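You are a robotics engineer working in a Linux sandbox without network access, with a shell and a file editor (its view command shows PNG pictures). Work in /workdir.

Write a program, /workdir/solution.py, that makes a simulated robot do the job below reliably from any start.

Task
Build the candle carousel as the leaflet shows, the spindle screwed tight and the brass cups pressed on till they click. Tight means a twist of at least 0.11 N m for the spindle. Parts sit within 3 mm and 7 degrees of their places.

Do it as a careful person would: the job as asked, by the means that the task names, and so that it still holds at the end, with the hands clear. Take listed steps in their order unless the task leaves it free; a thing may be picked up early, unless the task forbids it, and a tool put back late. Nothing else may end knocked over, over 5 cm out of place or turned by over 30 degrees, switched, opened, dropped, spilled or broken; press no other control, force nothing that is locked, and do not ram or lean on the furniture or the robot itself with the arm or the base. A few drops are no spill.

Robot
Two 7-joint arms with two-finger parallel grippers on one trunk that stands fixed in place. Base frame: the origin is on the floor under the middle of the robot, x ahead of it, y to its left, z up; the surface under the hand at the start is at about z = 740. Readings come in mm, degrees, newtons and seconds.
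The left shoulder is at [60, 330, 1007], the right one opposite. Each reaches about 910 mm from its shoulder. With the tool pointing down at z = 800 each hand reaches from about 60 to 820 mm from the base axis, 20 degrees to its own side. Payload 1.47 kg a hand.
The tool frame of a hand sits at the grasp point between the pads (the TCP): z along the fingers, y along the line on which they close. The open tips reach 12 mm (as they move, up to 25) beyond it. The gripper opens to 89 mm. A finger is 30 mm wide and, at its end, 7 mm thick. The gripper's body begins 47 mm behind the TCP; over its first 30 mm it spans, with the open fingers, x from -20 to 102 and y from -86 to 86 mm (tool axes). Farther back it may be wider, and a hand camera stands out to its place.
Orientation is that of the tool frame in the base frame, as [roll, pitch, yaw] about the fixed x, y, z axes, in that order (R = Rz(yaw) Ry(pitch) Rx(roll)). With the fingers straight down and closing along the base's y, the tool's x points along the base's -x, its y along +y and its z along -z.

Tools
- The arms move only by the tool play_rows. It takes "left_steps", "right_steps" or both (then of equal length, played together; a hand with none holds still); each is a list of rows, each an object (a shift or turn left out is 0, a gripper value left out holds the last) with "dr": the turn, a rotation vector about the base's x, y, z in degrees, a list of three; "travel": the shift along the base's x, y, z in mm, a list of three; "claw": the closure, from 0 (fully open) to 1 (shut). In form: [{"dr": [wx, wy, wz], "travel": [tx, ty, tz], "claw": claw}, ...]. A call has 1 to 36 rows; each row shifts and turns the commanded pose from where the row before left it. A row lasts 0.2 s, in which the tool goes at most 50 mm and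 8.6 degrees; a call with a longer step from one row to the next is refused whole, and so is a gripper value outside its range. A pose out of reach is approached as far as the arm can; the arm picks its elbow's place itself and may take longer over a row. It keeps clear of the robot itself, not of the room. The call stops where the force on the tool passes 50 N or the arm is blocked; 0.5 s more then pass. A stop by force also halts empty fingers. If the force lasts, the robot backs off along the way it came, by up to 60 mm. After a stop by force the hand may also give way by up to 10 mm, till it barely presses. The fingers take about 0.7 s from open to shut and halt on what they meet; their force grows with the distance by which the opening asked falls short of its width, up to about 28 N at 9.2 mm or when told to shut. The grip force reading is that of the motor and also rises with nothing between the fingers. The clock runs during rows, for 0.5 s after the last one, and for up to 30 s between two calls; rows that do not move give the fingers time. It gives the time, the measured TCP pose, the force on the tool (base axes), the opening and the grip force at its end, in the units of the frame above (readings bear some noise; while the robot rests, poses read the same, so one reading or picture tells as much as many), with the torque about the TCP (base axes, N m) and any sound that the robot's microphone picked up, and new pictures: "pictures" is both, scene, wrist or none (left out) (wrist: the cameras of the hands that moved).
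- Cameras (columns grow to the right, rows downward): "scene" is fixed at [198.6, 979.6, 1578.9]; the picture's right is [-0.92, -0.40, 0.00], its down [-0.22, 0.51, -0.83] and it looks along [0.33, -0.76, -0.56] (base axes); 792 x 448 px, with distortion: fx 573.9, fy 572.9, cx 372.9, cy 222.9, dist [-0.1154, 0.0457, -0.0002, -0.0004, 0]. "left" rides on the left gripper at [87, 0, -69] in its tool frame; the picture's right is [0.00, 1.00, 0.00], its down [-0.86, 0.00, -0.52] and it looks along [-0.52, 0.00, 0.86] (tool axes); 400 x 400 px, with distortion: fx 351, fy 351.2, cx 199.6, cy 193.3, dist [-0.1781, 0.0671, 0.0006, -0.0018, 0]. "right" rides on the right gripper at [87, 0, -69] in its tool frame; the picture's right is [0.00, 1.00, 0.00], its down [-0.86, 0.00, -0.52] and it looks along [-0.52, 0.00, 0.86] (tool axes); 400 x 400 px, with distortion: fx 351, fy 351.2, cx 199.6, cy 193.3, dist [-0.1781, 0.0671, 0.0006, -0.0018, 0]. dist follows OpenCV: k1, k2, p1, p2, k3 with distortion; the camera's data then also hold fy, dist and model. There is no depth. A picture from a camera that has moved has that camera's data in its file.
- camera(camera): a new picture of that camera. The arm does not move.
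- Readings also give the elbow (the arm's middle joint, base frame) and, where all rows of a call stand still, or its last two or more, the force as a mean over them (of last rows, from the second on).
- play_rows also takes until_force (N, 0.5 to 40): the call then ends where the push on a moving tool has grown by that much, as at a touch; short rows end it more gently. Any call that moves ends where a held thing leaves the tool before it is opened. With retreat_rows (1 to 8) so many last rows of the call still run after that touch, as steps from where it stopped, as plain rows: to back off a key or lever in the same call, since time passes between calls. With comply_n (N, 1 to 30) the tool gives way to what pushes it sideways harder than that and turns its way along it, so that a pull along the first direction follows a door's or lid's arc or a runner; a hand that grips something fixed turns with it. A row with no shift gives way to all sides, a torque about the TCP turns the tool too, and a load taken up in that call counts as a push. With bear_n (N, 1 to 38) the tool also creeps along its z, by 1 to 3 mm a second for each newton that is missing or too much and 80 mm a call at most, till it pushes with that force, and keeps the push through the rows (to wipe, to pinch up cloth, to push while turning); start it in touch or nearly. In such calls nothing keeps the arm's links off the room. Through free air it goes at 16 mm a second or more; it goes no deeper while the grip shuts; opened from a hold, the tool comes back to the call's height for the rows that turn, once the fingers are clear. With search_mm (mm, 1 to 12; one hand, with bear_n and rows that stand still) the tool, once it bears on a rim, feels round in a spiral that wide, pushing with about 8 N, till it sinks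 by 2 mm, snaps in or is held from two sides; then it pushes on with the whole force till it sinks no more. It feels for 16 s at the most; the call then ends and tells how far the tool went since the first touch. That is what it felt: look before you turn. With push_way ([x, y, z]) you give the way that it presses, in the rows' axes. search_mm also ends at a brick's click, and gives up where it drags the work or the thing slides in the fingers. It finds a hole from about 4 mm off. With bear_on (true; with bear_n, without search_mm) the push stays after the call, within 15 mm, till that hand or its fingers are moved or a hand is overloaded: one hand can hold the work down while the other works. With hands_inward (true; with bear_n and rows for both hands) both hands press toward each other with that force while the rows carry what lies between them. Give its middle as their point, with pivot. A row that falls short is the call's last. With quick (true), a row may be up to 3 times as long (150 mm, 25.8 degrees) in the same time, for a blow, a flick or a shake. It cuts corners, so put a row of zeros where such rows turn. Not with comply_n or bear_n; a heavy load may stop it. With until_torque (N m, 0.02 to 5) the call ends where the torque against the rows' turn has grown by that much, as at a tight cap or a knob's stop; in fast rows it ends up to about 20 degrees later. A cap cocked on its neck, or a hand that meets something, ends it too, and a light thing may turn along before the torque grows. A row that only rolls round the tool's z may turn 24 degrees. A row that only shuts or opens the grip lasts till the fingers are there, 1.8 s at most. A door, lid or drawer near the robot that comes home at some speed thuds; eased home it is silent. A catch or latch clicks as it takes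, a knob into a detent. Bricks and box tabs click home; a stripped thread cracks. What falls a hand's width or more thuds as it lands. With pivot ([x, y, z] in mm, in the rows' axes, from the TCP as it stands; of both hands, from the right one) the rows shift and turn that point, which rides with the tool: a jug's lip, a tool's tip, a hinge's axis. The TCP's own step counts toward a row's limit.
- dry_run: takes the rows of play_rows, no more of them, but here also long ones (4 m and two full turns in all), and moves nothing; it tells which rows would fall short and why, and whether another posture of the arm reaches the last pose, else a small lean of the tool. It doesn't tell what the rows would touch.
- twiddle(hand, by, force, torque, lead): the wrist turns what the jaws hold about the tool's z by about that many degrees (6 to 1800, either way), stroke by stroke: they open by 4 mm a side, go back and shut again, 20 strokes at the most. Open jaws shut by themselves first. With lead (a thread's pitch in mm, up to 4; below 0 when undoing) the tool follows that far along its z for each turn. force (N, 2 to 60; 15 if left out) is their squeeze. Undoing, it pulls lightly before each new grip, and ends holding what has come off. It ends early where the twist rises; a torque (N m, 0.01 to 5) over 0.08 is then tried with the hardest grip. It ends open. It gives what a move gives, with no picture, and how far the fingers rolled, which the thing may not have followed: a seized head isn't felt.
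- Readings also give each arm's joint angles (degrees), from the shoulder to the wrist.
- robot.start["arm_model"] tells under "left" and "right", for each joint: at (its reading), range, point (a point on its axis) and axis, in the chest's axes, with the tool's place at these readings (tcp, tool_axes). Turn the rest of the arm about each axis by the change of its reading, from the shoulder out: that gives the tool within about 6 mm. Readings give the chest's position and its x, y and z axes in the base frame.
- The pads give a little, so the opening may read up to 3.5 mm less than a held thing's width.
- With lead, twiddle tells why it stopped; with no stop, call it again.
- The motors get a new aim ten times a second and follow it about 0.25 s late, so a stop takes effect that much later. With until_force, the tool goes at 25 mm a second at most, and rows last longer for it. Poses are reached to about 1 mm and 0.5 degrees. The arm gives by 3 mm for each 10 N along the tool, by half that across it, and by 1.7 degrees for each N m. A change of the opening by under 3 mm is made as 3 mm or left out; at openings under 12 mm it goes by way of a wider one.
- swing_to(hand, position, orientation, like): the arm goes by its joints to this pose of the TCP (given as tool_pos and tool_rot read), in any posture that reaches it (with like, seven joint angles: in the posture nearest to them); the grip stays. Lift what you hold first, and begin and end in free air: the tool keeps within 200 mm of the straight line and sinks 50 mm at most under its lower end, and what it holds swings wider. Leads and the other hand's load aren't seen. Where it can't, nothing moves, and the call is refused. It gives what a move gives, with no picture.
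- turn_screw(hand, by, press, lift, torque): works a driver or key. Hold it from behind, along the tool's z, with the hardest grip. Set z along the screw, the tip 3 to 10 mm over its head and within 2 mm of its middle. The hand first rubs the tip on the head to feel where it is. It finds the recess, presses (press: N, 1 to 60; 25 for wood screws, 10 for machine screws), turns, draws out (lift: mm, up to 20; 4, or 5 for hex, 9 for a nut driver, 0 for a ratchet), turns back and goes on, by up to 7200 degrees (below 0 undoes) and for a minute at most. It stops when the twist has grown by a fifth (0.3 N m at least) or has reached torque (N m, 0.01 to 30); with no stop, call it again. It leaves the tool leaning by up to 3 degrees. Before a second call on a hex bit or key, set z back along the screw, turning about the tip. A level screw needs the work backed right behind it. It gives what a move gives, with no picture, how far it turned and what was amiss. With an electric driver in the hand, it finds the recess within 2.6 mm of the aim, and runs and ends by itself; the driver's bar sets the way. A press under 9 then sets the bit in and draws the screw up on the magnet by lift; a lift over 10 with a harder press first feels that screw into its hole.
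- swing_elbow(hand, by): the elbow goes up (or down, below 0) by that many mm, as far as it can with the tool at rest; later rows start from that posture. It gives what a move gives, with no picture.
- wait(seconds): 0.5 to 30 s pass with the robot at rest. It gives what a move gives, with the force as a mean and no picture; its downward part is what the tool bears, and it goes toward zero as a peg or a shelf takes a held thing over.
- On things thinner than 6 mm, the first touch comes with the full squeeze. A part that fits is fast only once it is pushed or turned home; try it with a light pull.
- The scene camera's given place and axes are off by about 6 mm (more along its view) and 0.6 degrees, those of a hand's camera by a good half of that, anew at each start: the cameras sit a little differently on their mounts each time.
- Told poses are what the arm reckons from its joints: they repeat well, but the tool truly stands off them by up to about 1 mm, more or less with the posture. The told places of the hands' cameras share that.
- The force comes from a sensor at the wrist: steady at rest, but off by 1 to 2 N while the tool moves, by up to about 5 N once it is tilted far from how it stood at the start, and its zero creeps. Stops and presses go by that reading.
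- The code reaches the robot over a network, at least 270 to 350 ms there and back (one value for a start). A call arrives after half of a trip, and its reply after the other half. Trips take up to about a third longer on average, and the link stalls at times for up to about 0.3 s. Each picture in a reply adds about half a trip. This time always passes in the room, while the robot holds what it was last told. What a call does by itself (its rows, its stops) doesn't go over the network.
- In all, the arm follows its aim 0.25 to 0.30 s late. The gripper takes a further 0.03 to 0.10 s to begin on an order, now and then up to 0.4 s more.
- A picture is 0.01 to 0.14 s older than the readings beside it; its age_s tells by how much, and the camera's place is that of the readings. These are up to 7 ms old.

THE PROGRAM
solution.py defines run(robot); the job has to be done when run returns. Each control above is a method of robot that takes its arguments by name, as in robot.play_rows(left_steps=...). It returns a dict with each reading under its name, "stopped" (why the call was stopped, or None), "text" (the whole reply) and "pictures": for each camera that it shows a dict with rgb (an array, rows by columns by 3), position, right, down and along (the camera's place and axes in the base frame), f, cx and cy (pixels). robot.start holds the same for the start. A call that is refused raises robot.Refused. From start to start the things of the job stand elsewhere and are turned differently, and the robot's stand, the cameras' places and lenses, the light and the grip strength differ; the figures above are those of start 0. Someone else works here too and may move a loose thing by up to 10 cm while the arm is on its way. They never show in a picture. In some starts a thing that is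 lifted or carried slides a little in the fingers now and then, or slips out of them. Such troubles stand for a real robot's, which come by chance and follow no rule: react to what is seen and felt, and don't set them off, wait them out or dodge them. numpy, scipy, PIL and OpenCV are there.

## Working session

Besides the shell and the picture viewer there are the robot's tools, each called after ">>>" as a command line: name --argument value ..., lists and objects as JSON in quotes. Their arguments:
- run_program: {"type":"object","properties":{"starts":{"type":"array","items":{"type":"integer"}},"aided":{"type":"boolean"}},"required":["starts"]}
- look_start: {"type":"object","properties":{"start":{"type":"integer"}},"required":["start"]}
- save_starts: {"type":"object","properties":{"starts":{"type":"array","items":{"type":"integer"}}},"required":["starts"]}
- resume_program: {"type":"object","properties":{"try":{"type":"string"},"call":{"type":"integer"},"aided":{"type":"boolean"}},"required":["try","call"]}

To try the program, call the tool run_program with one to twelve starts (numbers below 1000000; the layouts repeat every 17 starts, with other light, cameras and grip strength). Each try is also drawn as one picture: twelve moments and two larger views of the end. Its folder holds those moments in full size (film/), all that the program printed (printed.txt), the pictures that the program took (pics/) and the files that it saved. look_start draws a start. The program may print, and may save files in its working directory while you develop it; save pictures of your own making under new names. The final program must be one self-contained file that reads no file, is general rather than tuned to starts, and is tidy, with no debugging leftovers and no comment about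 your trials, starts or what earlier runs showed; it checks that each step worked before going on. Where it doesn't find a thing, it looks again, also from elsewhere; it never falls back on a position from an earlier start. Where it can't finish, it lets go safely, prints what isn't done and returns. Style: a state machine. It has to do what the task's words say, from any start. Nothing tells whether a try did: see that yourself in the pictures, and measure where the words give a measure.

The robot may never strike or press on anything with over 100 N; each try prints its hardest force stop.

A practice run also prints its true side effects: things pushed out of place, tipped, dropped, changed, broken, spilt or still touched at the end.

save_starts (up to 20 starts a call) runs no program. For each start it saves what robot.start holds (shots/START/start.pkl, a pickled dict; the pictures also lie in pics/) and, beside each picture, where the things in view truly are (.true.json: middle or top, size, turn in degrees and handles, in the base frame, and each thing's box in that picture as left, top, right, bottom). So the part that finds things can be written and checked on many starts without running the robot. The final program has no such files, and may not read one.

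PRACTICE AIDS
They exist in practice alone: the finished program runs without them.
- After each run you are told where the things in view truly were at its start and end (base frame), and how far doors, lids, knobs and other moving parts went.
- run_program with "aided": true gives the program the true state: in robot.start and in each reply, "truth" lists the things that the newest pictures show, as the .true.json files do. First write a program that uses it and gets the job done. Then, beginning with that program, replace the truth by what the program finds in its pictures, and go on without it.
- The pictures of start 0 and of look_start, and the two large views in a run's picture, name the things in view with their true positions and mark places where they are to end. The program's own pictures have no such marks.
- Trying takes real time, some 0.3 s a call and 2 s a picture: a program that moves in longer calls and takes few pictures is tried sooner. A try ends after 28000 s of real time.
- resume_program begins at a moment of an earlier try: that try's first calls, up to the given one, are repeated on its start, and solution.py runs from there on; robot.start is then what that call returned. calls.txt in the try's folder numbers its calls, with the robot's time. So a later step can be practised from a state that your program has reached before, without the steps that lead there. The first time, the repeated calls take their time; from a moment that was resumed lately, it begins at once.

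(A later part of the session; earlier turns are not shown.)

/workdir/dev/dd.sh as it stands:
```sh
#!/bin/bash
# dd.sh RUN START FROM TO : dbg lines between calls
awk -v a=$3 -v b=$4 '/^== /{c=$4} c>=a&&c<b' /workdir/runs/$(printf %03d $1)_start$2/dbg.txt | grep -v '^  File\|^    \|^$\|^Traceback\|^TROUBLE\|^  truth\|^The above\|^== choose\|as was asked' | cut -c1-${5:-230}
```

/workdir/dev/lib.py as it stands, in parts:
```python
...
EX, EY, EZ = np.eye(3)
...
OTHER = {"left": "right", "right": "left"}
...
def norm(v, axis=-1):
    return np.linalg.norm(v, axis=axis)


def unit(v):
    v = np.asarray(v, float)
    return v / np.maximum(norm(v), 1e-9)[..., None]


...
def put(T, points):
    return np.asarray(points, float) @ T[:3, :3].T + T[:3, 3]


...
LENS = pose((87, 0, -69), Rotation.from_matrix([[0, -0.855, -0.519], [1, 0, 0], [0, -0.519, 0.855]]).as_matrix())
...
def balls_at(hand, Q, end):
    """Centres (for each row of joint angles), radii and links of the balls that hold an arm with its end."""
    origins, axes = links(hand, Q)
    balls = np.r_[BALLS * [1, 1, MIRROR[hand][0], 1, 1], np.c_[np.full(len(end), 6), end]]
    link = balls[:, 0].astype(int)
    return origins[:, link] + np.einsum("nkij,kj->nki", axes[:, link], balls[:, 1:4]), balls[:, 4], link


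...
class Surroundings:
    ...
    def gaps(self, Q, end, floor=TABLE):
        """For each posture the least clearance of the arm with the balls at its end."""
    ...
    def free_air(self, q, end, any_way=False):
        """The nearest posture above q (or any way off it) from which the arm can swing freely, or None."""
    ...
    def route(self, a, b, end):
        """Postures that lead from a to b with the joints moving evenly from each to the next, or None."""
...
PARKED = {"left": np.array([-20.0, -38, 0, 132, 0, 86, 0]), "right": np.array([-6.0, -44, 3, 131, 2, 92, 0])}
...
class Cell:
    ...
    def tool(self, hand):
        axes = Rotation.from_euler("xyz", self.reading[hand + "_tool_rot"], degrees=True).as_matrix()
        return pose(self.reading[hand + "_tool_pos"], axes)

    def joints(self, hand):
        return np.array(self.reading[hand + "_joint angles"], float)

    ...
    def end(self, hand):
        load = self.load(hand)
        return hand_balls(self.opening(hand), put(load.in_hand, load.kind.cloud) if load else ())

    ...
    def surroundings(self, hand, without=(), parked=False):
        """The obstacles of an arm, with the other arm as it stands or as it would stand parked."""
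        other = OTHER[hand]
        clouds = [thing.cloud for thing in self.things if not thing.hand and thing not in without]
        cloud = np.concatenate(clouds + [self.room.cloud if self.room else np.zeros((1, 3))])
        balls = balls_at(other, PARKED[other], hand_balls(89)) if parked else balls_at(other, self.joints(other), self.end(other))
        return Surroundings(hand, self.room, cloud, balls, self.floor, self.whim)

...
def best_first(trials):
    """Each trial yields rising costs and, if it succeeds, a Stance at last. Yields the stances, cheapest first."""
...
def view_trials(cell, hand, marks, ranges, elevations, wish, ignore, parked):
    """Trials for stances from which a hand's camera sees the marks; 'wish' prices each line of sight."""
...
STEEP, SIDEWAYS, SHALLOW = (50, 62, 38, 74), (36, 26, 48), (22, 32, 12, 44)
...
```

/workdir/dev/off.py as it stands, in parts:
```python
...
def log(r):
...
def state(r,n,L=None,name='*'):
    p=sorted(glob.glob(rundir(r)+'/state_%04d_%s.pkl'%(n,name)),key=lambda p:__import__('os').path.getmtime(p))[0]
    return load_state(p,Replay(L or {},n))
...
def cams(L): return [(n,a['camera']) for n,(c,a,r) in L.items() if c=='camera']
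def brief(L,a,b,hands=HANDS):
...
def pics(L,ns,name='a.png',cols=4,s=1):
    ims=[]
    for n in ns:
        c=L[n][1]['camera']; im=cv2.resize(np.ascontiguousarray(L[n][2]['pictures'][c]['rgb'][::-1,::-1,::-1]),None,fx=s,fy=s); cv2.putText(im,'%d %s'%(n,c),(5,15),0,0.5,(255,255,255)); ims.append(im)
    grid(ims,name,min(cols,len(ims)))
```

View /workdir/view/a.png

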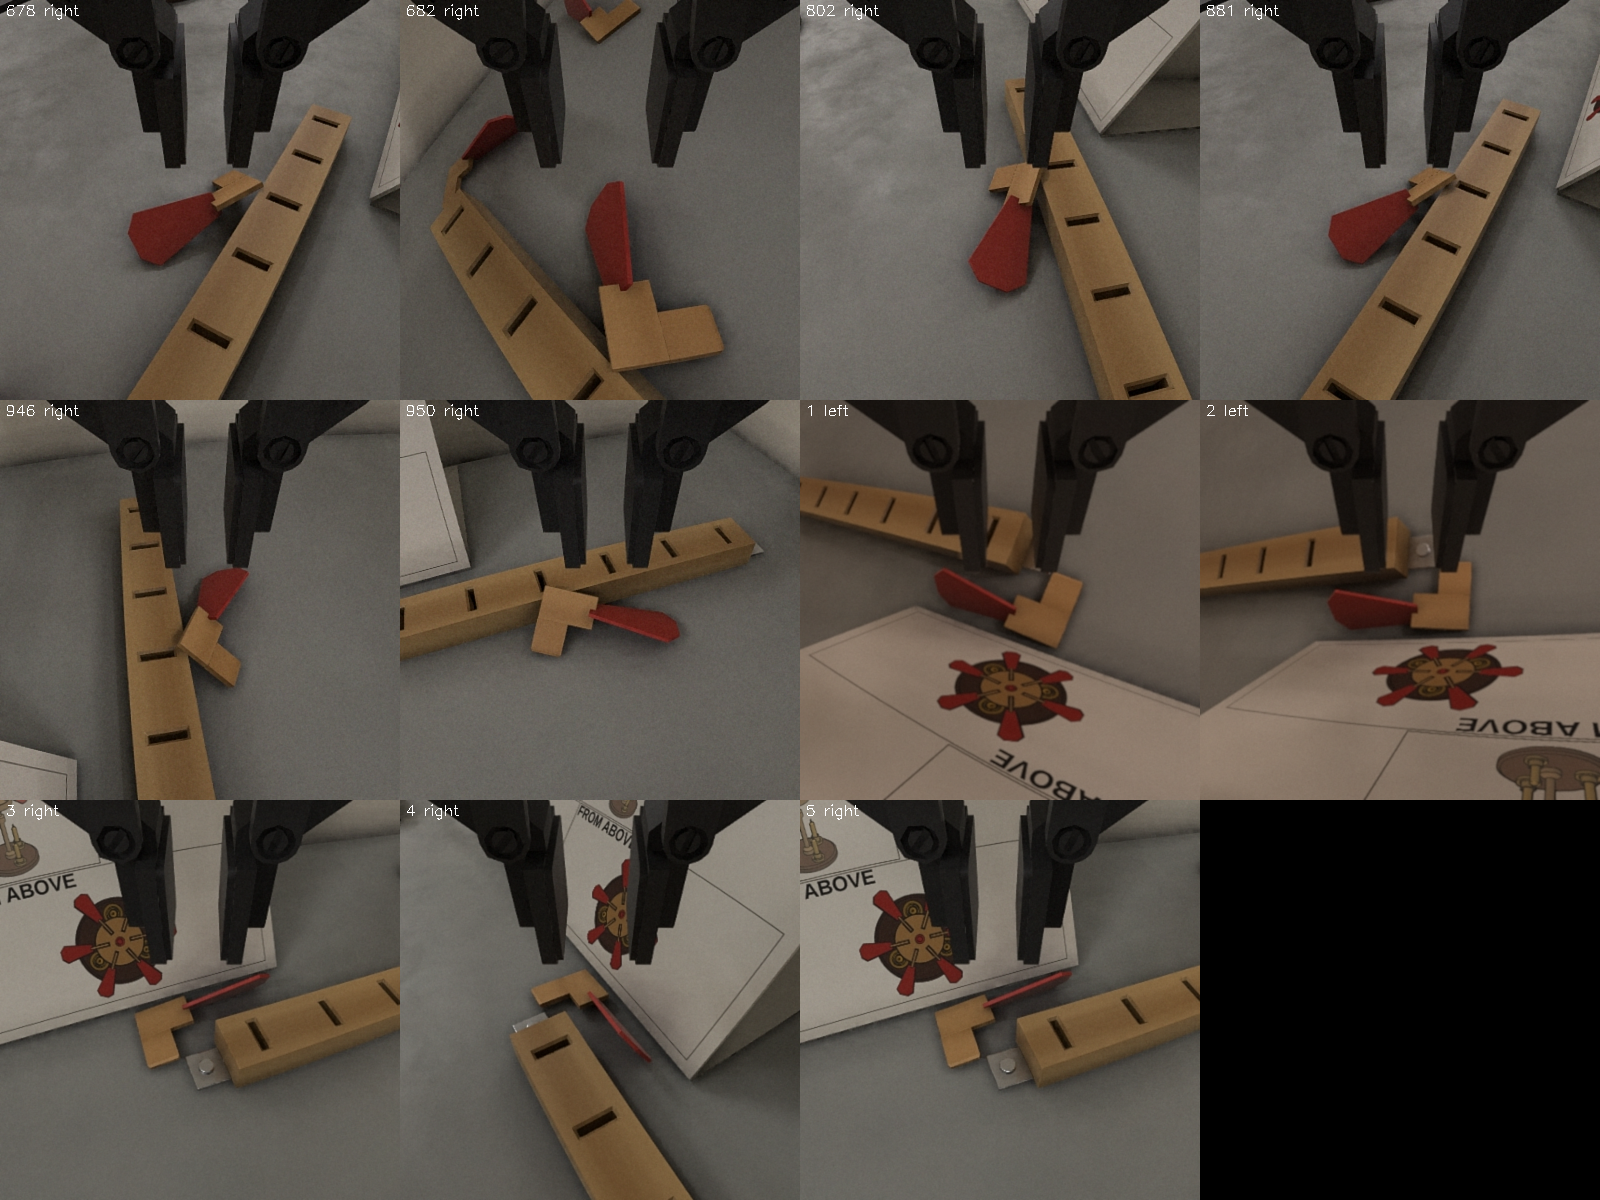

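```bash
cd /workdir/dev; ./dd.sh 18 2 77 97 200; ./dd.sh 18 2 139 162 200| grep -v 'host\|seated';  ./dd.sh 18 2 631 661 200; ./dd.sh 18 2 942 950 200; cat > t7.py <<'E'
from off import *
L=log((18,2))
brief(L,88,96); print(); brief(L,141,149);print(); brief(L,938,952)
E
python3 t7.py
```

```text
== pick call 77 t 191 real 167 cpu 54 spindle
pick right 11 28.4 [19.4 61.0 0.94 63.7 16.0 33.2 -68.0] [0.31 0.29 -0.91]
  before 0.97 375 0.94 (0.80 0.54)
  in [1.40 0.44 -0.68] [-0.10 -0.20 0.00]
  shut 13.7 14 28.2 [0.10 -0.10 0.40]
== bring call 90 t 217 real 183 cpu 56 spindle
== hand_over call 90 t 217 real 183 cpu 56 spindle
meeting 29.4 [322.1 -319.4 915.4] [-0.50 0.44 -0.74] [-0.06 -0.61 -0.79] [27.6 -6.92 -41.1 134.8 14.9 88.3 56.0] [66.1 11.4 -4.38 111.3 42.7 31.4 150.0]
   refused the spindle has slipped out of the fingers [23.7 23.2 -20.7 99.1 15.2 64.7 -5.04] [25.9 33.4 -18.2 86.7 12.1 57.4 -22.3] (601.8 -252.4 896.7)
<run_path>.Trouble: the spindle has slipped out of the fingers
== recover call 94 t 225 real 191 cpu 57 spindle
== inspect call 96 t 228 real 193 cpu 57 spindle
== bring call 142 t 317 real 261 cpu 71 spindle
bring 4.07 [43.2 -9.29 -3.47 136.0 -0.99 53.1 120.0] [0.00 0.00 -1.00]
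<run_path>.Trouble: the left hand falls short of its aim
== recover call 148 t 326 real 270 cpu 71 spindle
== inspect call 149 t 327 real 271 cpu 71 spindle
== bring call 155 t 340 real 282 cpu 72 spindle
bring 4.58 [48.1 -9.42 -8.37 136.1 -1.49 53.0 20.0] [0.00 -0.01 -1.00]
   swing dq 6.63 [42.4 1.10 -1.00 96.8 0.40 81.6 20.5] [49.0 1.25 -7.63 96.7 0.34 81.8 20.5]
<run_path>.Trouble: the left hand falls short of its aim
== recover call 160 t 352 real 292 cpu 73 spindle
== inspect call 161 t 353 real 292 cpu 73 spindle
== aim call 631 t 1328 real 1112 cpu 184 vane
  held vane 0.76 75 0.78 [-5.13 -0.58 9.81] (11.1 2.86)
  host hub 0.95 250 [0.89 -0.88 -1.42] (1.89 0.67) ([-0.00 -0.00 -0.00] [0.83 1.51 0.48])
  aim [0.65 -0.97 -11.2] 3.35
  moved [-0.43 -0.12 -0.57]
  held vane 0.71 67 0.71 [-1.27 -0.26 -1.09] (1.69 0.38)
  host hub 0.94 240 [-0.15 -0.39 0.21] (0.47 1.22) ([-0.00 -0.00 0.00] [1.08 2.05 0.38])
  aim [2.03 0.77 1.29] 2.93
  moved [-0.24 0.73 -0.62]
  held vane 0.86 67 0.68 [-1.55 -2.00 -1.72] (3.06 3.48)
  host hub 0.93 239 [0.17 -0.07 -0.52] (0.55 1.03) ([-0.00 -0.00 -0.00] [0.71 1.93 0.73])
  aim [-2.44 -1.52 -0.56] 2.96
  moved [-0.01 0.16 0.19]
  held vane 0.73 68 0.78 [-1.48 0.76 -0.98] (1.93 0.61)
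  host hub 0.94 240 [-0.16 0.18 0.50] (0.56 0.79) ([-0.00 -0.00 0.00] [1.25 2.03 0.44])
  aim [1.97 0.71 0.53] 0.30
  moved [-0.05 -0.08 0.15]
  held vane 0.73 72 0.74 [-1.90 -1.41 -1.14] (2.63 0.37)
  host hub 0.93 238 [0.24 -0.08 0.38] (0.46 0.60) ([-0.00 -0.00 0.00] [1.04 2.17 0.06])
  aim [0.75 0.18 0.64] 3.42
  moved [-0.08 -0.52 -0.08]
<run_path>.Trouble: the vane doesn't come to rest over its seat
== recover call 660 t 1360 real 1143 cpu 188 vane
== inspect call 942 t 1864 real 1660 cpu 248 vane
<run_path>.Trouble: no camera gets a view of the place
== recover call 949 t 1887 real 1683 cpu 259 vane
== inspect call 949 t 1887 real 1683 cpu 259 vane
<run_path>.Trouble: no camera gets a view of the place
88 play_ r 8x{'travel': [1.4, 1.3, -4.0], 'dr': [-0.0, 0.0, 0.0]} | t214 [779, -46, 775] F [-0.1, -0.2, 0.0] o 26.2 [20, 61, 0, 63, 16, 34, -68] 
89 play_ r 1x{'claw': 1.0} | t215 [779, -46, 774] F [0.1, -0.1, 0.4] o 13.7 [20, 61, 0, 63, 16, 34, -68] 
90 play_ r 5x{'travel': [0.0, 0.0, 5.0], 'dr': [0.0, 0.0, 0.0]} | t217 [779, -46, 799] F [-0.1, 0.0, -2.3] o 13.7 [19, 58, 1, 64, 16, 35, -68] 
91 play_ r 3x{'travel': [0.0, -0.1, 20.2], 'dr': [-0.0, -0.0, 0.0]} | t220 [778, -45, 863] F [-1.0, 2.0, -0.6] o 14.1 [20, 53, 0, 63, 15, 42, -66] 
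92 play_ r 1x{'travel': [0.9, -1.9, -3.4], 'dr': [-0.1, -0.2, 0.1]} | t221 [779, -44, 860] F [-1.1, 4.0, 1.2] o 14.1 [20, 53, 0, 63, 15, 41, -66] 
93 play_ r 1x{'travel': [-0.1, -2.2, -1.1], 'dr': [-0.1, 0.1, 0.2]} | t222 [778, -45, 860] F [-0.9, 6.4, 1.3] o 14.1 [19, 53, 0, 64, 15, 40, -66] 
94 play_ r 1x{'travel': [0.9, -1.6, -1.1], 'dr': [-0.5, 0.1, 0.1]} | t223 [779, -44, 859] F [-2.1, 7.5, 1.1] o 14.4 [20, 54, 0, 63, 15, 41, -66] 
95 play_ r 1x{'claw': 0.7} | t227 [675, -193, 883] F [-0.4, 0.1, -0.4] o 25.8 [26, 34, -18, 87, 12, 57, -22] 
96 play_ r 5x{'travel': [-0.7, -0.2, 11.0], 'dr': [0.0, 0.0, 0.0]} | t228 [672, -194, 939] F [0.1, -0.3, -0.7] o 25.8 [26, 30, -18, 83, 11, 64, -21] 

141 play_ r 1x{'claw': 0.7} | t315 [304, 318, 934] F [-0.3, -0.2, 0.4] o 26.2 [42, 29, 34, 110, 34, -4, 143] 
142 play_ r 5x{'travel': [-1.0, -8.3, 7.2], 'dr': [0.0, 0.0, 0.0]} | t317 [298, 276, 970] F [-0.5, 0.5, 0.3] o 26.2 [30, 19, 44, 118, 39, -1, 140] 
143 swing l like [21, -7, -12, 105, 4, 95, 123] | t320 [441, 257, 1079] F [-0.2, -0.1, -0.3] o 25.5 [19, -8, -10, 105, 4, 94, 123] 
144 swing l like [43, -13, -3, 100, -1, 92, 120] | t322 [370, 73, 1151] F [0.0, -0.3, -0.5] o 25.5 [45, -13, -4, 100, -1, 92, 120] 
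145 play_ l 9x{'travel': [0.0, 0.1, -23.4], 'dr': [-0.0, -0.0, -0.0]} | t323 [370, 74, 1122] F [-0.2, 0.2, -0.6] o 25.5 [44, -14, -4, 106, -1, 87, 120] 
146 play_ l 8x{'travel': [-0.0, 0.0, -22.6], 'dr': [0.0, 0.0, 0.0]} | t324 [371, 74, 1122] F [-0.2, 0.2, -0.5] o 25.5 [44, -14, -4, 106, -1, 88, 120] 
147 play_ l 8x{'travel': [-0.0, 0.0, -22.6], 'dr': [0.0, 0.0, 0.0]} | t325 [371, 74, 1122] F [-0.2, 0.2, -0.4] o 25.5 [44, -14, -4, 106, -1, 88, 120] 
148 play_ l 8x{'travel': [-0.0, -0.0, -22.6], 'dr': [0.0, 0.0, 0.0]} | t326 [371, 74, 1122] F [-0.2, 0.2, -0.5] o 25.5 [44, -14, -4, 106, -1, 88, 120] 
149 play_ l 1x{'claw': 1.0} | t327 [371, 74, 1122] F [-0.2, 0.2, -0.5] o 25.5 [44, -14, -4, 106, -1, 88, 120] 

938 play_ l 1x{'travel': [-0.0, 0.0, 0.3]} | t1861 [338, 88, 1007] F [-1.1, 0.5, 0.2] o 4.2 [76, -22, -31, 128, -10, 74, -155] 
939 play_ l 1x{'claw': 0.8} | t1862 [338, 88, 1007] F [-0.9, 0.3, -0.1] o 16.0 [76, -22, -31, 128, -10, 74, -155] 
940 play_ l 5x{'travel': [0.6, -0.3, 11.0], 'dr': [0.0, 0.0, 0.0]} | t1864 [341, 88, 1062] F [-1.1, 0.2, -0.3] o 16.0 [76, -22, -30, 119, -9, 83, -155] 
941 camera left
942 camera right
943 swing l like [28, -30, -15, 126, -5, 85, -78] | t1871 [381, 272, 1076] F [-0.8, 0.3, -0.2] o 16.0 [28, -30, -15, 125, -4, 85, -78] 
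944 swing l like [-20, -38, 0, 132, 0, 86, 0] | t1873 [327, 427, 1077] F [-1.0, 0.3, -0.2] o 16.0 [-19, -38, 0, 132, 0, 86, 0] 
945 swing l like [-20, -38, 0, 132, 0, 86, 0] | t1876 [327, 427, 1077] F [-0.8, 0.3, -0.5] o 16.0 [-19, -38, -1, 132, 0, 86, 0] 
946 swing l like [-20, -38, 0, 132, 0, 86, 0] | t1879 [327, 427, 1077] F [-0.8, 0.4, -0.6] o 16.0 [-19, -38, -1, 132, 0, 86, 0] 
947 swing l like [-20, -38, 0, 132, 0, 86, 0] | t1881 [327, 427, 1077] F [-0.9, 0.5, -0.5] o 16.0 [-19, -38, -1, 132, 0, 86, 0] 
948 swing l like [-20, -38, 0, 132, 0, 86, 0] | t1884 [327, 427, 1077] F [-0.8, 0.4, -0.5] o 16.0 [-19, -38, -1, 132, 0, 86, 0] 
949 swing l like [-20, -38, 0, 132, 0, 86, 0] | t1887 [327, 427, 1077] F [-0.8, 0.4, -0.4] o 16.0 [-19, -38, -1, 132, 0, 86, 0] 
950 swing l like [-20, -38, 0, 132, 0, 86, 0] | t1890 [327, 427, 1077] F [-0.7, 0.4, -0.4] o 16.0 [-19, -38, -1, 132, 0, 86, 0] 
951 swing l like [-20, -38, 0, 132, 0, 86, 0] | t1892 [327, 427, 1077] F [-0.8, 0.3, -0.4] o 16.0 [-19, -38, -1, 132, 0, 86, 0] 
952 swing l like [-20, -38, 0, 132, 0, 86, 0] | t1895 [327, 427, 1077] F [-0.8, 0.4, -0.4] o 16.0 [-19, -38, -1, 132, 0, 86, 0] 
```

```bash
cd /workdir/dev; ./dd.sh 18 3 510 524 200| grep -v 'host\|seated'; ./dd.sh 18 3 569 589 200;  ./dd.sh 18 3 743 758 200| grep -v 'seated'; ./dd.sh 18 3 820 829 200; cat > t7.py <<'E'
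from off import *
job,st=state((18,2),942,name='inspect'); cell=job.cell
h='right'; q=cell.joints(h); end=cell.end(h); ar=cell.surroundings(h,parked=True)
print(q,cell.tool(h)[:3,3],ar.gaps(q,end),ar.free_air(q,end,True),ar.gaps(PARKED[h],end))
job,st=state((18,2),149,name='inspect'); cell=job.cell
h='left'; q=cell.joints(h); end=cell.end(h); ar=cell.surroundings(h)
c,r,l=balls_at(h,q,end); D=norm(c[0][:,None]-ar.other[0][0])-r[:,None]-ar.other[1]; i,j=np.unravel_index(D.argmin(),D.shape); print(D.min(),l[i],ar.other[2][j],r[i]); D[r==6]=999; i,j=np.unravel_index(D.argmin(),D.shape); print(D.min(),l[i],ar.other[2][j],r[i])
L=log((18,2)); M=log((18,3))
a=[n for n,c in cams(L) if 631<n<645][:4]; b=[n for n,c in cams(M) if 569<n<589][-4:]+[n for n,c in cams(M) if 743<n<758][-4:]
for n in b: L[n+2000]=M[n]
pics(L,a+[n+2000 for n in b])
brief(M,517,524)
E
python3 t7.py
```

```text
== bring call 510 t 1085 real 907 cpu 175 vane
== hand_over call 510 t 1085 real 907 cpu 175 vane
meeting 34.2 [472.5 -182.3 1007.5] [-0.53 0.31 -0.79] [0.63 -0.77 -0.11] [12.0 16.4 -6.25 91.9 23.7 103.1 140.0] [59.3 29.7 2.14 130.2 11.4 -63.9 -98.0]
  held vane 0.91 238 0.64 [-1.63 -0.29 0.57] (1.75 1.18)
   swing dq 180.3 [40.3 -17.0 -0.90 144.2 174.5 48.7 96.6] [53.6 9.93 -16.5 145.5 -5.79 -76.7 -82.3]
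<run_path>.Trouble: the left arm didn't get into its posture: None
== recover call 520 t 1109 real 931 cpu 179 vane
== inspect call 521 t 1110 real 932 cpu 179 vane
   refused the vane has slipped out of the fingers [-6.00 -44.0 3.00 131.0 2.00 92.0 0.00] [-1.60 -32.2 9.60 123.6 -3.50 91.9 41.9] (312.8 -334.7 1103.7)
<run_path>.Trouble: the vane has slipped out of the fingers
== recover call 521 t 1114 real 937 cpu 180 vane
== inspect call 523 t 1118 real 938 cpu 180 vane
== aim call 569 t 1210 real 1011 cpu 195 vane
  held vane 0.86 38 0.54 [0.11 -0.01 1.97] (1.97 7.21)
  host hub 0.93 157 [-2.48 -0.34 0.29] (2.52 0.93) ([0.00 -0.00 0.00] [0.00 0.00 0.00])
  aim [-3.43 1.41 -22.2] 6.44
  moved [0.31 -0.38 -0.48]
  held vane 0.52 17 0.45 [-11.6 -0.10 11.1] (16.0 11.7)
  host hub 0.93 166 [-0.24 -0.13 -0.26] (0.37 0.72) ([-0.00 0.00 -0.00] [0.00 0.00 0.00])
  aim [-4.34 -12.6 8.43] 10.3
  moved [-0.10 -0.02 -0.13]
  held vane 0.89 25 0.61 [-10.6 -1.21 6.21] (12.3 5.00)
  host hub 0.95 163 [-0.15 -0.06 0.40] (0.43 1.18) ([-0.00 0.00 0.00] [0.00 0.00 0.00])
  aim [-4.03 -6.38 10.2] 5.56
  moved [0.39 0.05 0.94]
  held vane 0.59 10 0.42 [3.04 0.76 -2.04] (3.74 1.76)
<run_path>.Trouble: the vane doesn't show in the left hand
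== recover call 588 t 1238 real 1047 cpu 206 vane
== aim call 743 t 1524 real 1324 cpu 243 vane
  held vane 0.73 30 0.46 [4.80 0.28 8.11] (9.42 0.77)
  host hub 0.95 143 [-0.22 0.25 -0.75] (0.82 0.52) ([-0.00 0.00 -0.00] [0.00 0.00 0.00])
  aim [-2.30 -0.99 -14.4] 6.51
  moved [-0.74 0.67 0.31]
  held vane 0.88 23 0.42 [-8.07 0.05 5.05] (9.52 22.1)
  host hub 0.93 141 [0.27 0.07 -0.34] (0.44 0.12) ([-0.00 0.00 -0.00] [0.00 0.00 0.00])
  aim [7.35 12.0 -0.25] 20.5
== bring call 751 t 1538 real 1348 cpu 253 vane
bring 6.37 [34.6 7.14 23.6 102.1 -24.3 83.1 128.0] [0.21 0.34 -0.91]
== aim call 754 t 1546 real 1354 cpu 253 vane
  held vane 0.12 1 0.26 [2.11 -0.85 -3.99] (4.60 3.31)
<run_path>.Trouble: the vane doesn't show in the left hand
== recover call 756 t 1546 real 1366 cpu 259 vane
== inspect call 757 t 1553 real 1367 cpu 259 vane
  host cup 0.58 22 [-0.19 0.18 0.19] (0.32 6.90) ([-0.40 -0.24 -0.47] [-0.51 0.02 0.32])
  host cup 0.64 14 [0.11 -0.96 -0.19] (0.98 1.30) ([0.00 -0.34 -0.53] [0.53 -0.22 -0.70])
  host spindle 0.97 136 [0.07 0.51 -0.65] (0.82 3.27) ([0.29 0.16 -0.70] [-0.34 0.11 -0.97])
  host hub 0.91 61 [-0.64 -1.83 0.85] (2.11 0.68) ([0.51 -0.07 -0.42] [1.02 0.57 -0.85])
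  host cup 0.41 11 [0.96 -1.21 -0.64] (1.67 1.73) ([-0.15 -0.64 -0.73] [1.40 1.04 -0.86])
  host hub 0.92 61 [0.71 -0.25 0.14] (0.76 0.14) ([-0.37 -0.05 -0.53] [0.21 0.83 -0.97])
== bring call 820 t 1668 real 1485 cpu 278 vane
== hand_over call 820 t 1668 real 1485 cpu 278 vane
meeting 31.4 [379.1 -248.5 866.9] [-0.68 0.50 -0.53] [0.34 -0.88 -0.34] [4.04 21.8 -10.1 116.1 28.1 96.7 152.0] [67.3 34.5 -4.77 129.1 -7.50 -54.2 144.0]
  held vane 0.94 265 0.73 [-0.22 0.73 -1.40] (1.60 0.74)
<run_path>.NoWay: no free way for the left arm
== recover call 828 t 1688 real 1509 cpu 284 vane
[ 129.7  -77.1  -45.9  144.4  -71.3   75.7 -135.3] [ 2.8920e+02 -5.0000e-01  1.0683e+03] [21.3078074] [ 129.7  -77.1  -45.9  144.4  -71.3   75.7 -135.3] [74.18312845]
-1.8660501512671601 6 5 28.0
-1.8660501512671601 6 5 28.0
517 camera left
518 swing l like [53, -9, -9, 119, -9, 29, 69] | t1102 [478, -67, 1125] F [-0.7, 0.0, -0.6] o 15.7 [49, -9, -5, 119, -8, 29, 68] 
519 swing l like [54, 1, -13, 132, -8, -24, -7] | t1104 [511, -90, 1116] F [-0.4, 0.2, -0.2] o 15.7 [53, 1, -12, 132, -7, -24, -8] 
520 swing l like [54, 10, -17, 146, -6, -77, -82] | t1109 [470, -23, 1132] F [-0.9, 0.1, -0.6] o 15.7 [40, -17, -1, 144, 174, 49, 97] 
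521 play_ r 1x{'claw': 1.0} | t1110 [473, -182, 1007] F [0.2, 0.2, 0.4] o 2.3 [12, 16, -7, 92, 24, 103, 140] 
522 play_ r 1x{'claw': 0.8} | t1116 [354, -303, 1100] F [0.2, 0.2, 0.3] o 13.9 [-2, -32, 10, 124, -4, 92, 42] 
523 play_ r 5x{'travel': [0.5, 1.7, 10.9], 'dr': [0.0, 0.0, 0.0]} | t1118 [357, -294, 1154] F [0.4, 0.3, 0.3] o 13.9 [-2, -29, 11, 112, -4, 100, 42] 
524 swing l like [20, -24, -1, 140, 116, 61, 64] | t1120 [451, 20, 1206] F [-0.5, 0.3, -0.3] o 15.7 [20, -24, -1, 140, 117, 61, 64] 
```

View /workdir/view/a.png

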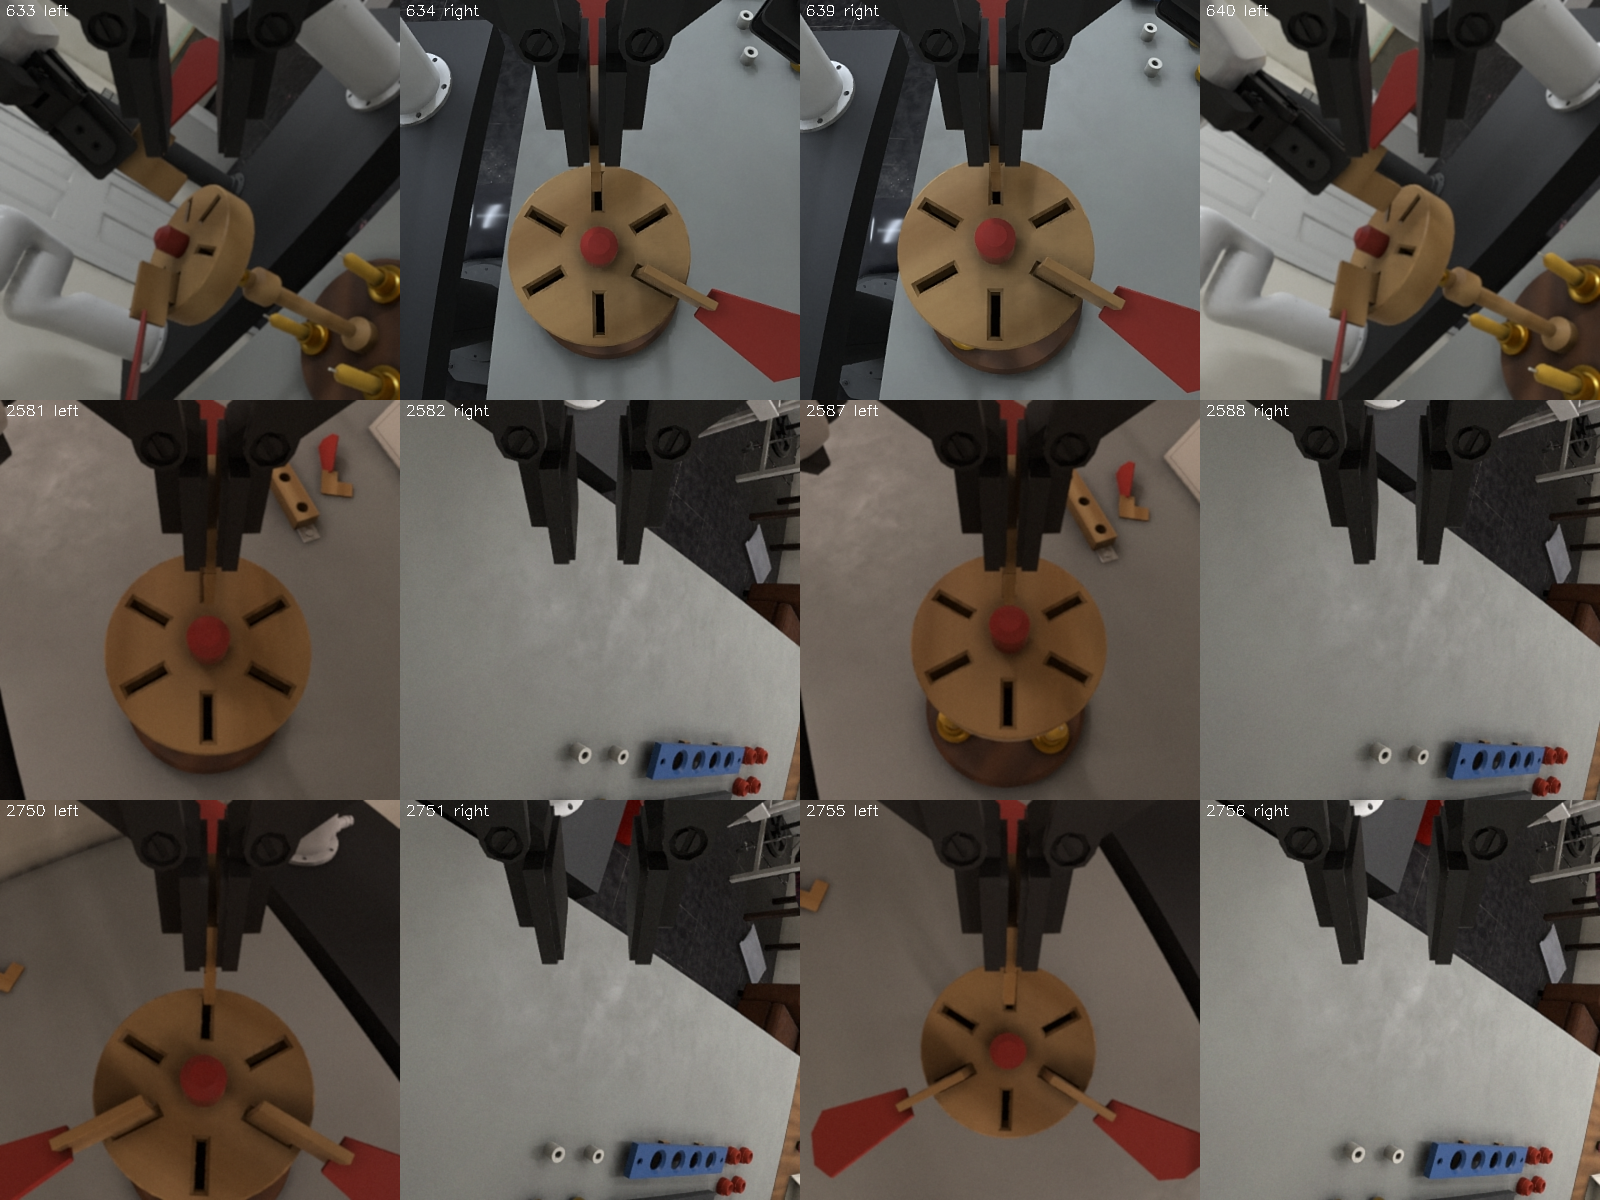

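```bash
cd /workdir/dev; cat > t7.py <<'E'
from off import *
def probe(r,n):
    job,st=state(r,n,name='aim'); cell=job.cell; thing=job.thing; hand=thing.hand; host=job.seat[0]
    foot = put(host.pose @ job.seat[1], thing.kind.foot) + EZ * thing.kind.depth
    marks = foot + np.outer((26, 18, 8, 0, -4), EZ)
    own = cell.tool(hand)[:3, :3] @ LENS[:3, 2]
    wish = lambda sight: 25 * (unit(sight[:2]) @ unit(own[:2])) ** 2
    h=OTHER[hand]; ar=cell.surroundings(h); end=cell.end(h)
    print('holder',cell.joints(hand),cell.tool(hand)[:3,3].round(),'viewer',cell.joints(h),cell.tool(h)[:3,3].round(),ar.gaps(cell.joints(h),end))
    s0=ar.free_air(cell.joints(h),end,True); print('start',s0)
    for s in itertools.islice(best_first(view_trials(cell,h,marks,(230,280),SHALLOW,wish,[thing,host],False)),6):
        g=ar.free_air(s.q,end); t=time.time()
        print(round(s.cost),s.q.round(),s.tool[:3,3].round(),g is not None, s0 is not None and g is not None and ar.route(s0,g,end) is not None, round(time.time()-t,1))
probe((18,3),569); probe((18,3),743)
E
python3 t7.py
```

```text
holder [  7.9  -5.2  26.8 106.8   2.4  77.8 -80.6] [ 429.   62. 1060.] viewer [ 71.6  13.8  -8.  124.8  -3.7 -11.   62. ] [339. 254. 984.] [20.42790852]
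start [ 71.6  13.8  -8.  124.8  -3.7 -11.   62. ]
15 [ 19.  28.  -7.  78.  53. 100. -14.] [ 521.   -9. 1048.] True False 0.7
21 [ 49.   9. -39. 108.  62.  84. -12.] [ 492.  -36. 1048.] True False 0.5
21 [ 17.   5.  -5. 101.  49.  80.  -6.] [ 514.  -55. 1093.] True False 0.6
22 [ 32.   9. -13.  95.  38.  85.  72.] [ 480.  -29. 1066.] True False 0.5
23 [ 17.  37.  -0.  51.  33. 111.  64.] [ 543.  -36. 1085.] True False 0.6
23 [ 19.  28.   3.  68.  31. 101.  64.] [ 508.   -6. 1066.] True False 0.6
holder [-11.1  -6.   52.  105.8   6.7  75.7 100.1] [ 396.   -0. 1062.] viewer [ 76.6  12.1 -13.6 120.7 -17.6  -5.3  76.4] [ 328.  269. 1015.] [-12.4802943]
start [ 74.25126818  16.87245001  -8.54853009 107.70747409 -14.56140765
   3.23641427  74.8161865 ]
12 [ 13.  17.   5.  83.  30. 100.  58.] [ 476.  -65. 1069.] True False 0.5
13 [ 18.  20. -12.  90.  51. 102. -20.] [ 489.  -69. 1051.] True False 0.4
14 [ 23.  36.  -2.  54.  27. 117.  48.] [ 494.  -35. 1069.] True False 0.6
17 [ 22.  24. -13.  70.  34. 110.  54.] [ 512.  -95. 1088.] True False 0.4
18 [ 19.  23.  -8.  80.  39. 107.  52.] [ 486.  -74. 1050.] True False 0.6
18 [ 21.  17.  -4.  74.  24. 104.  60.] [ 497.  -82. 1112.] True False 0.5
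```

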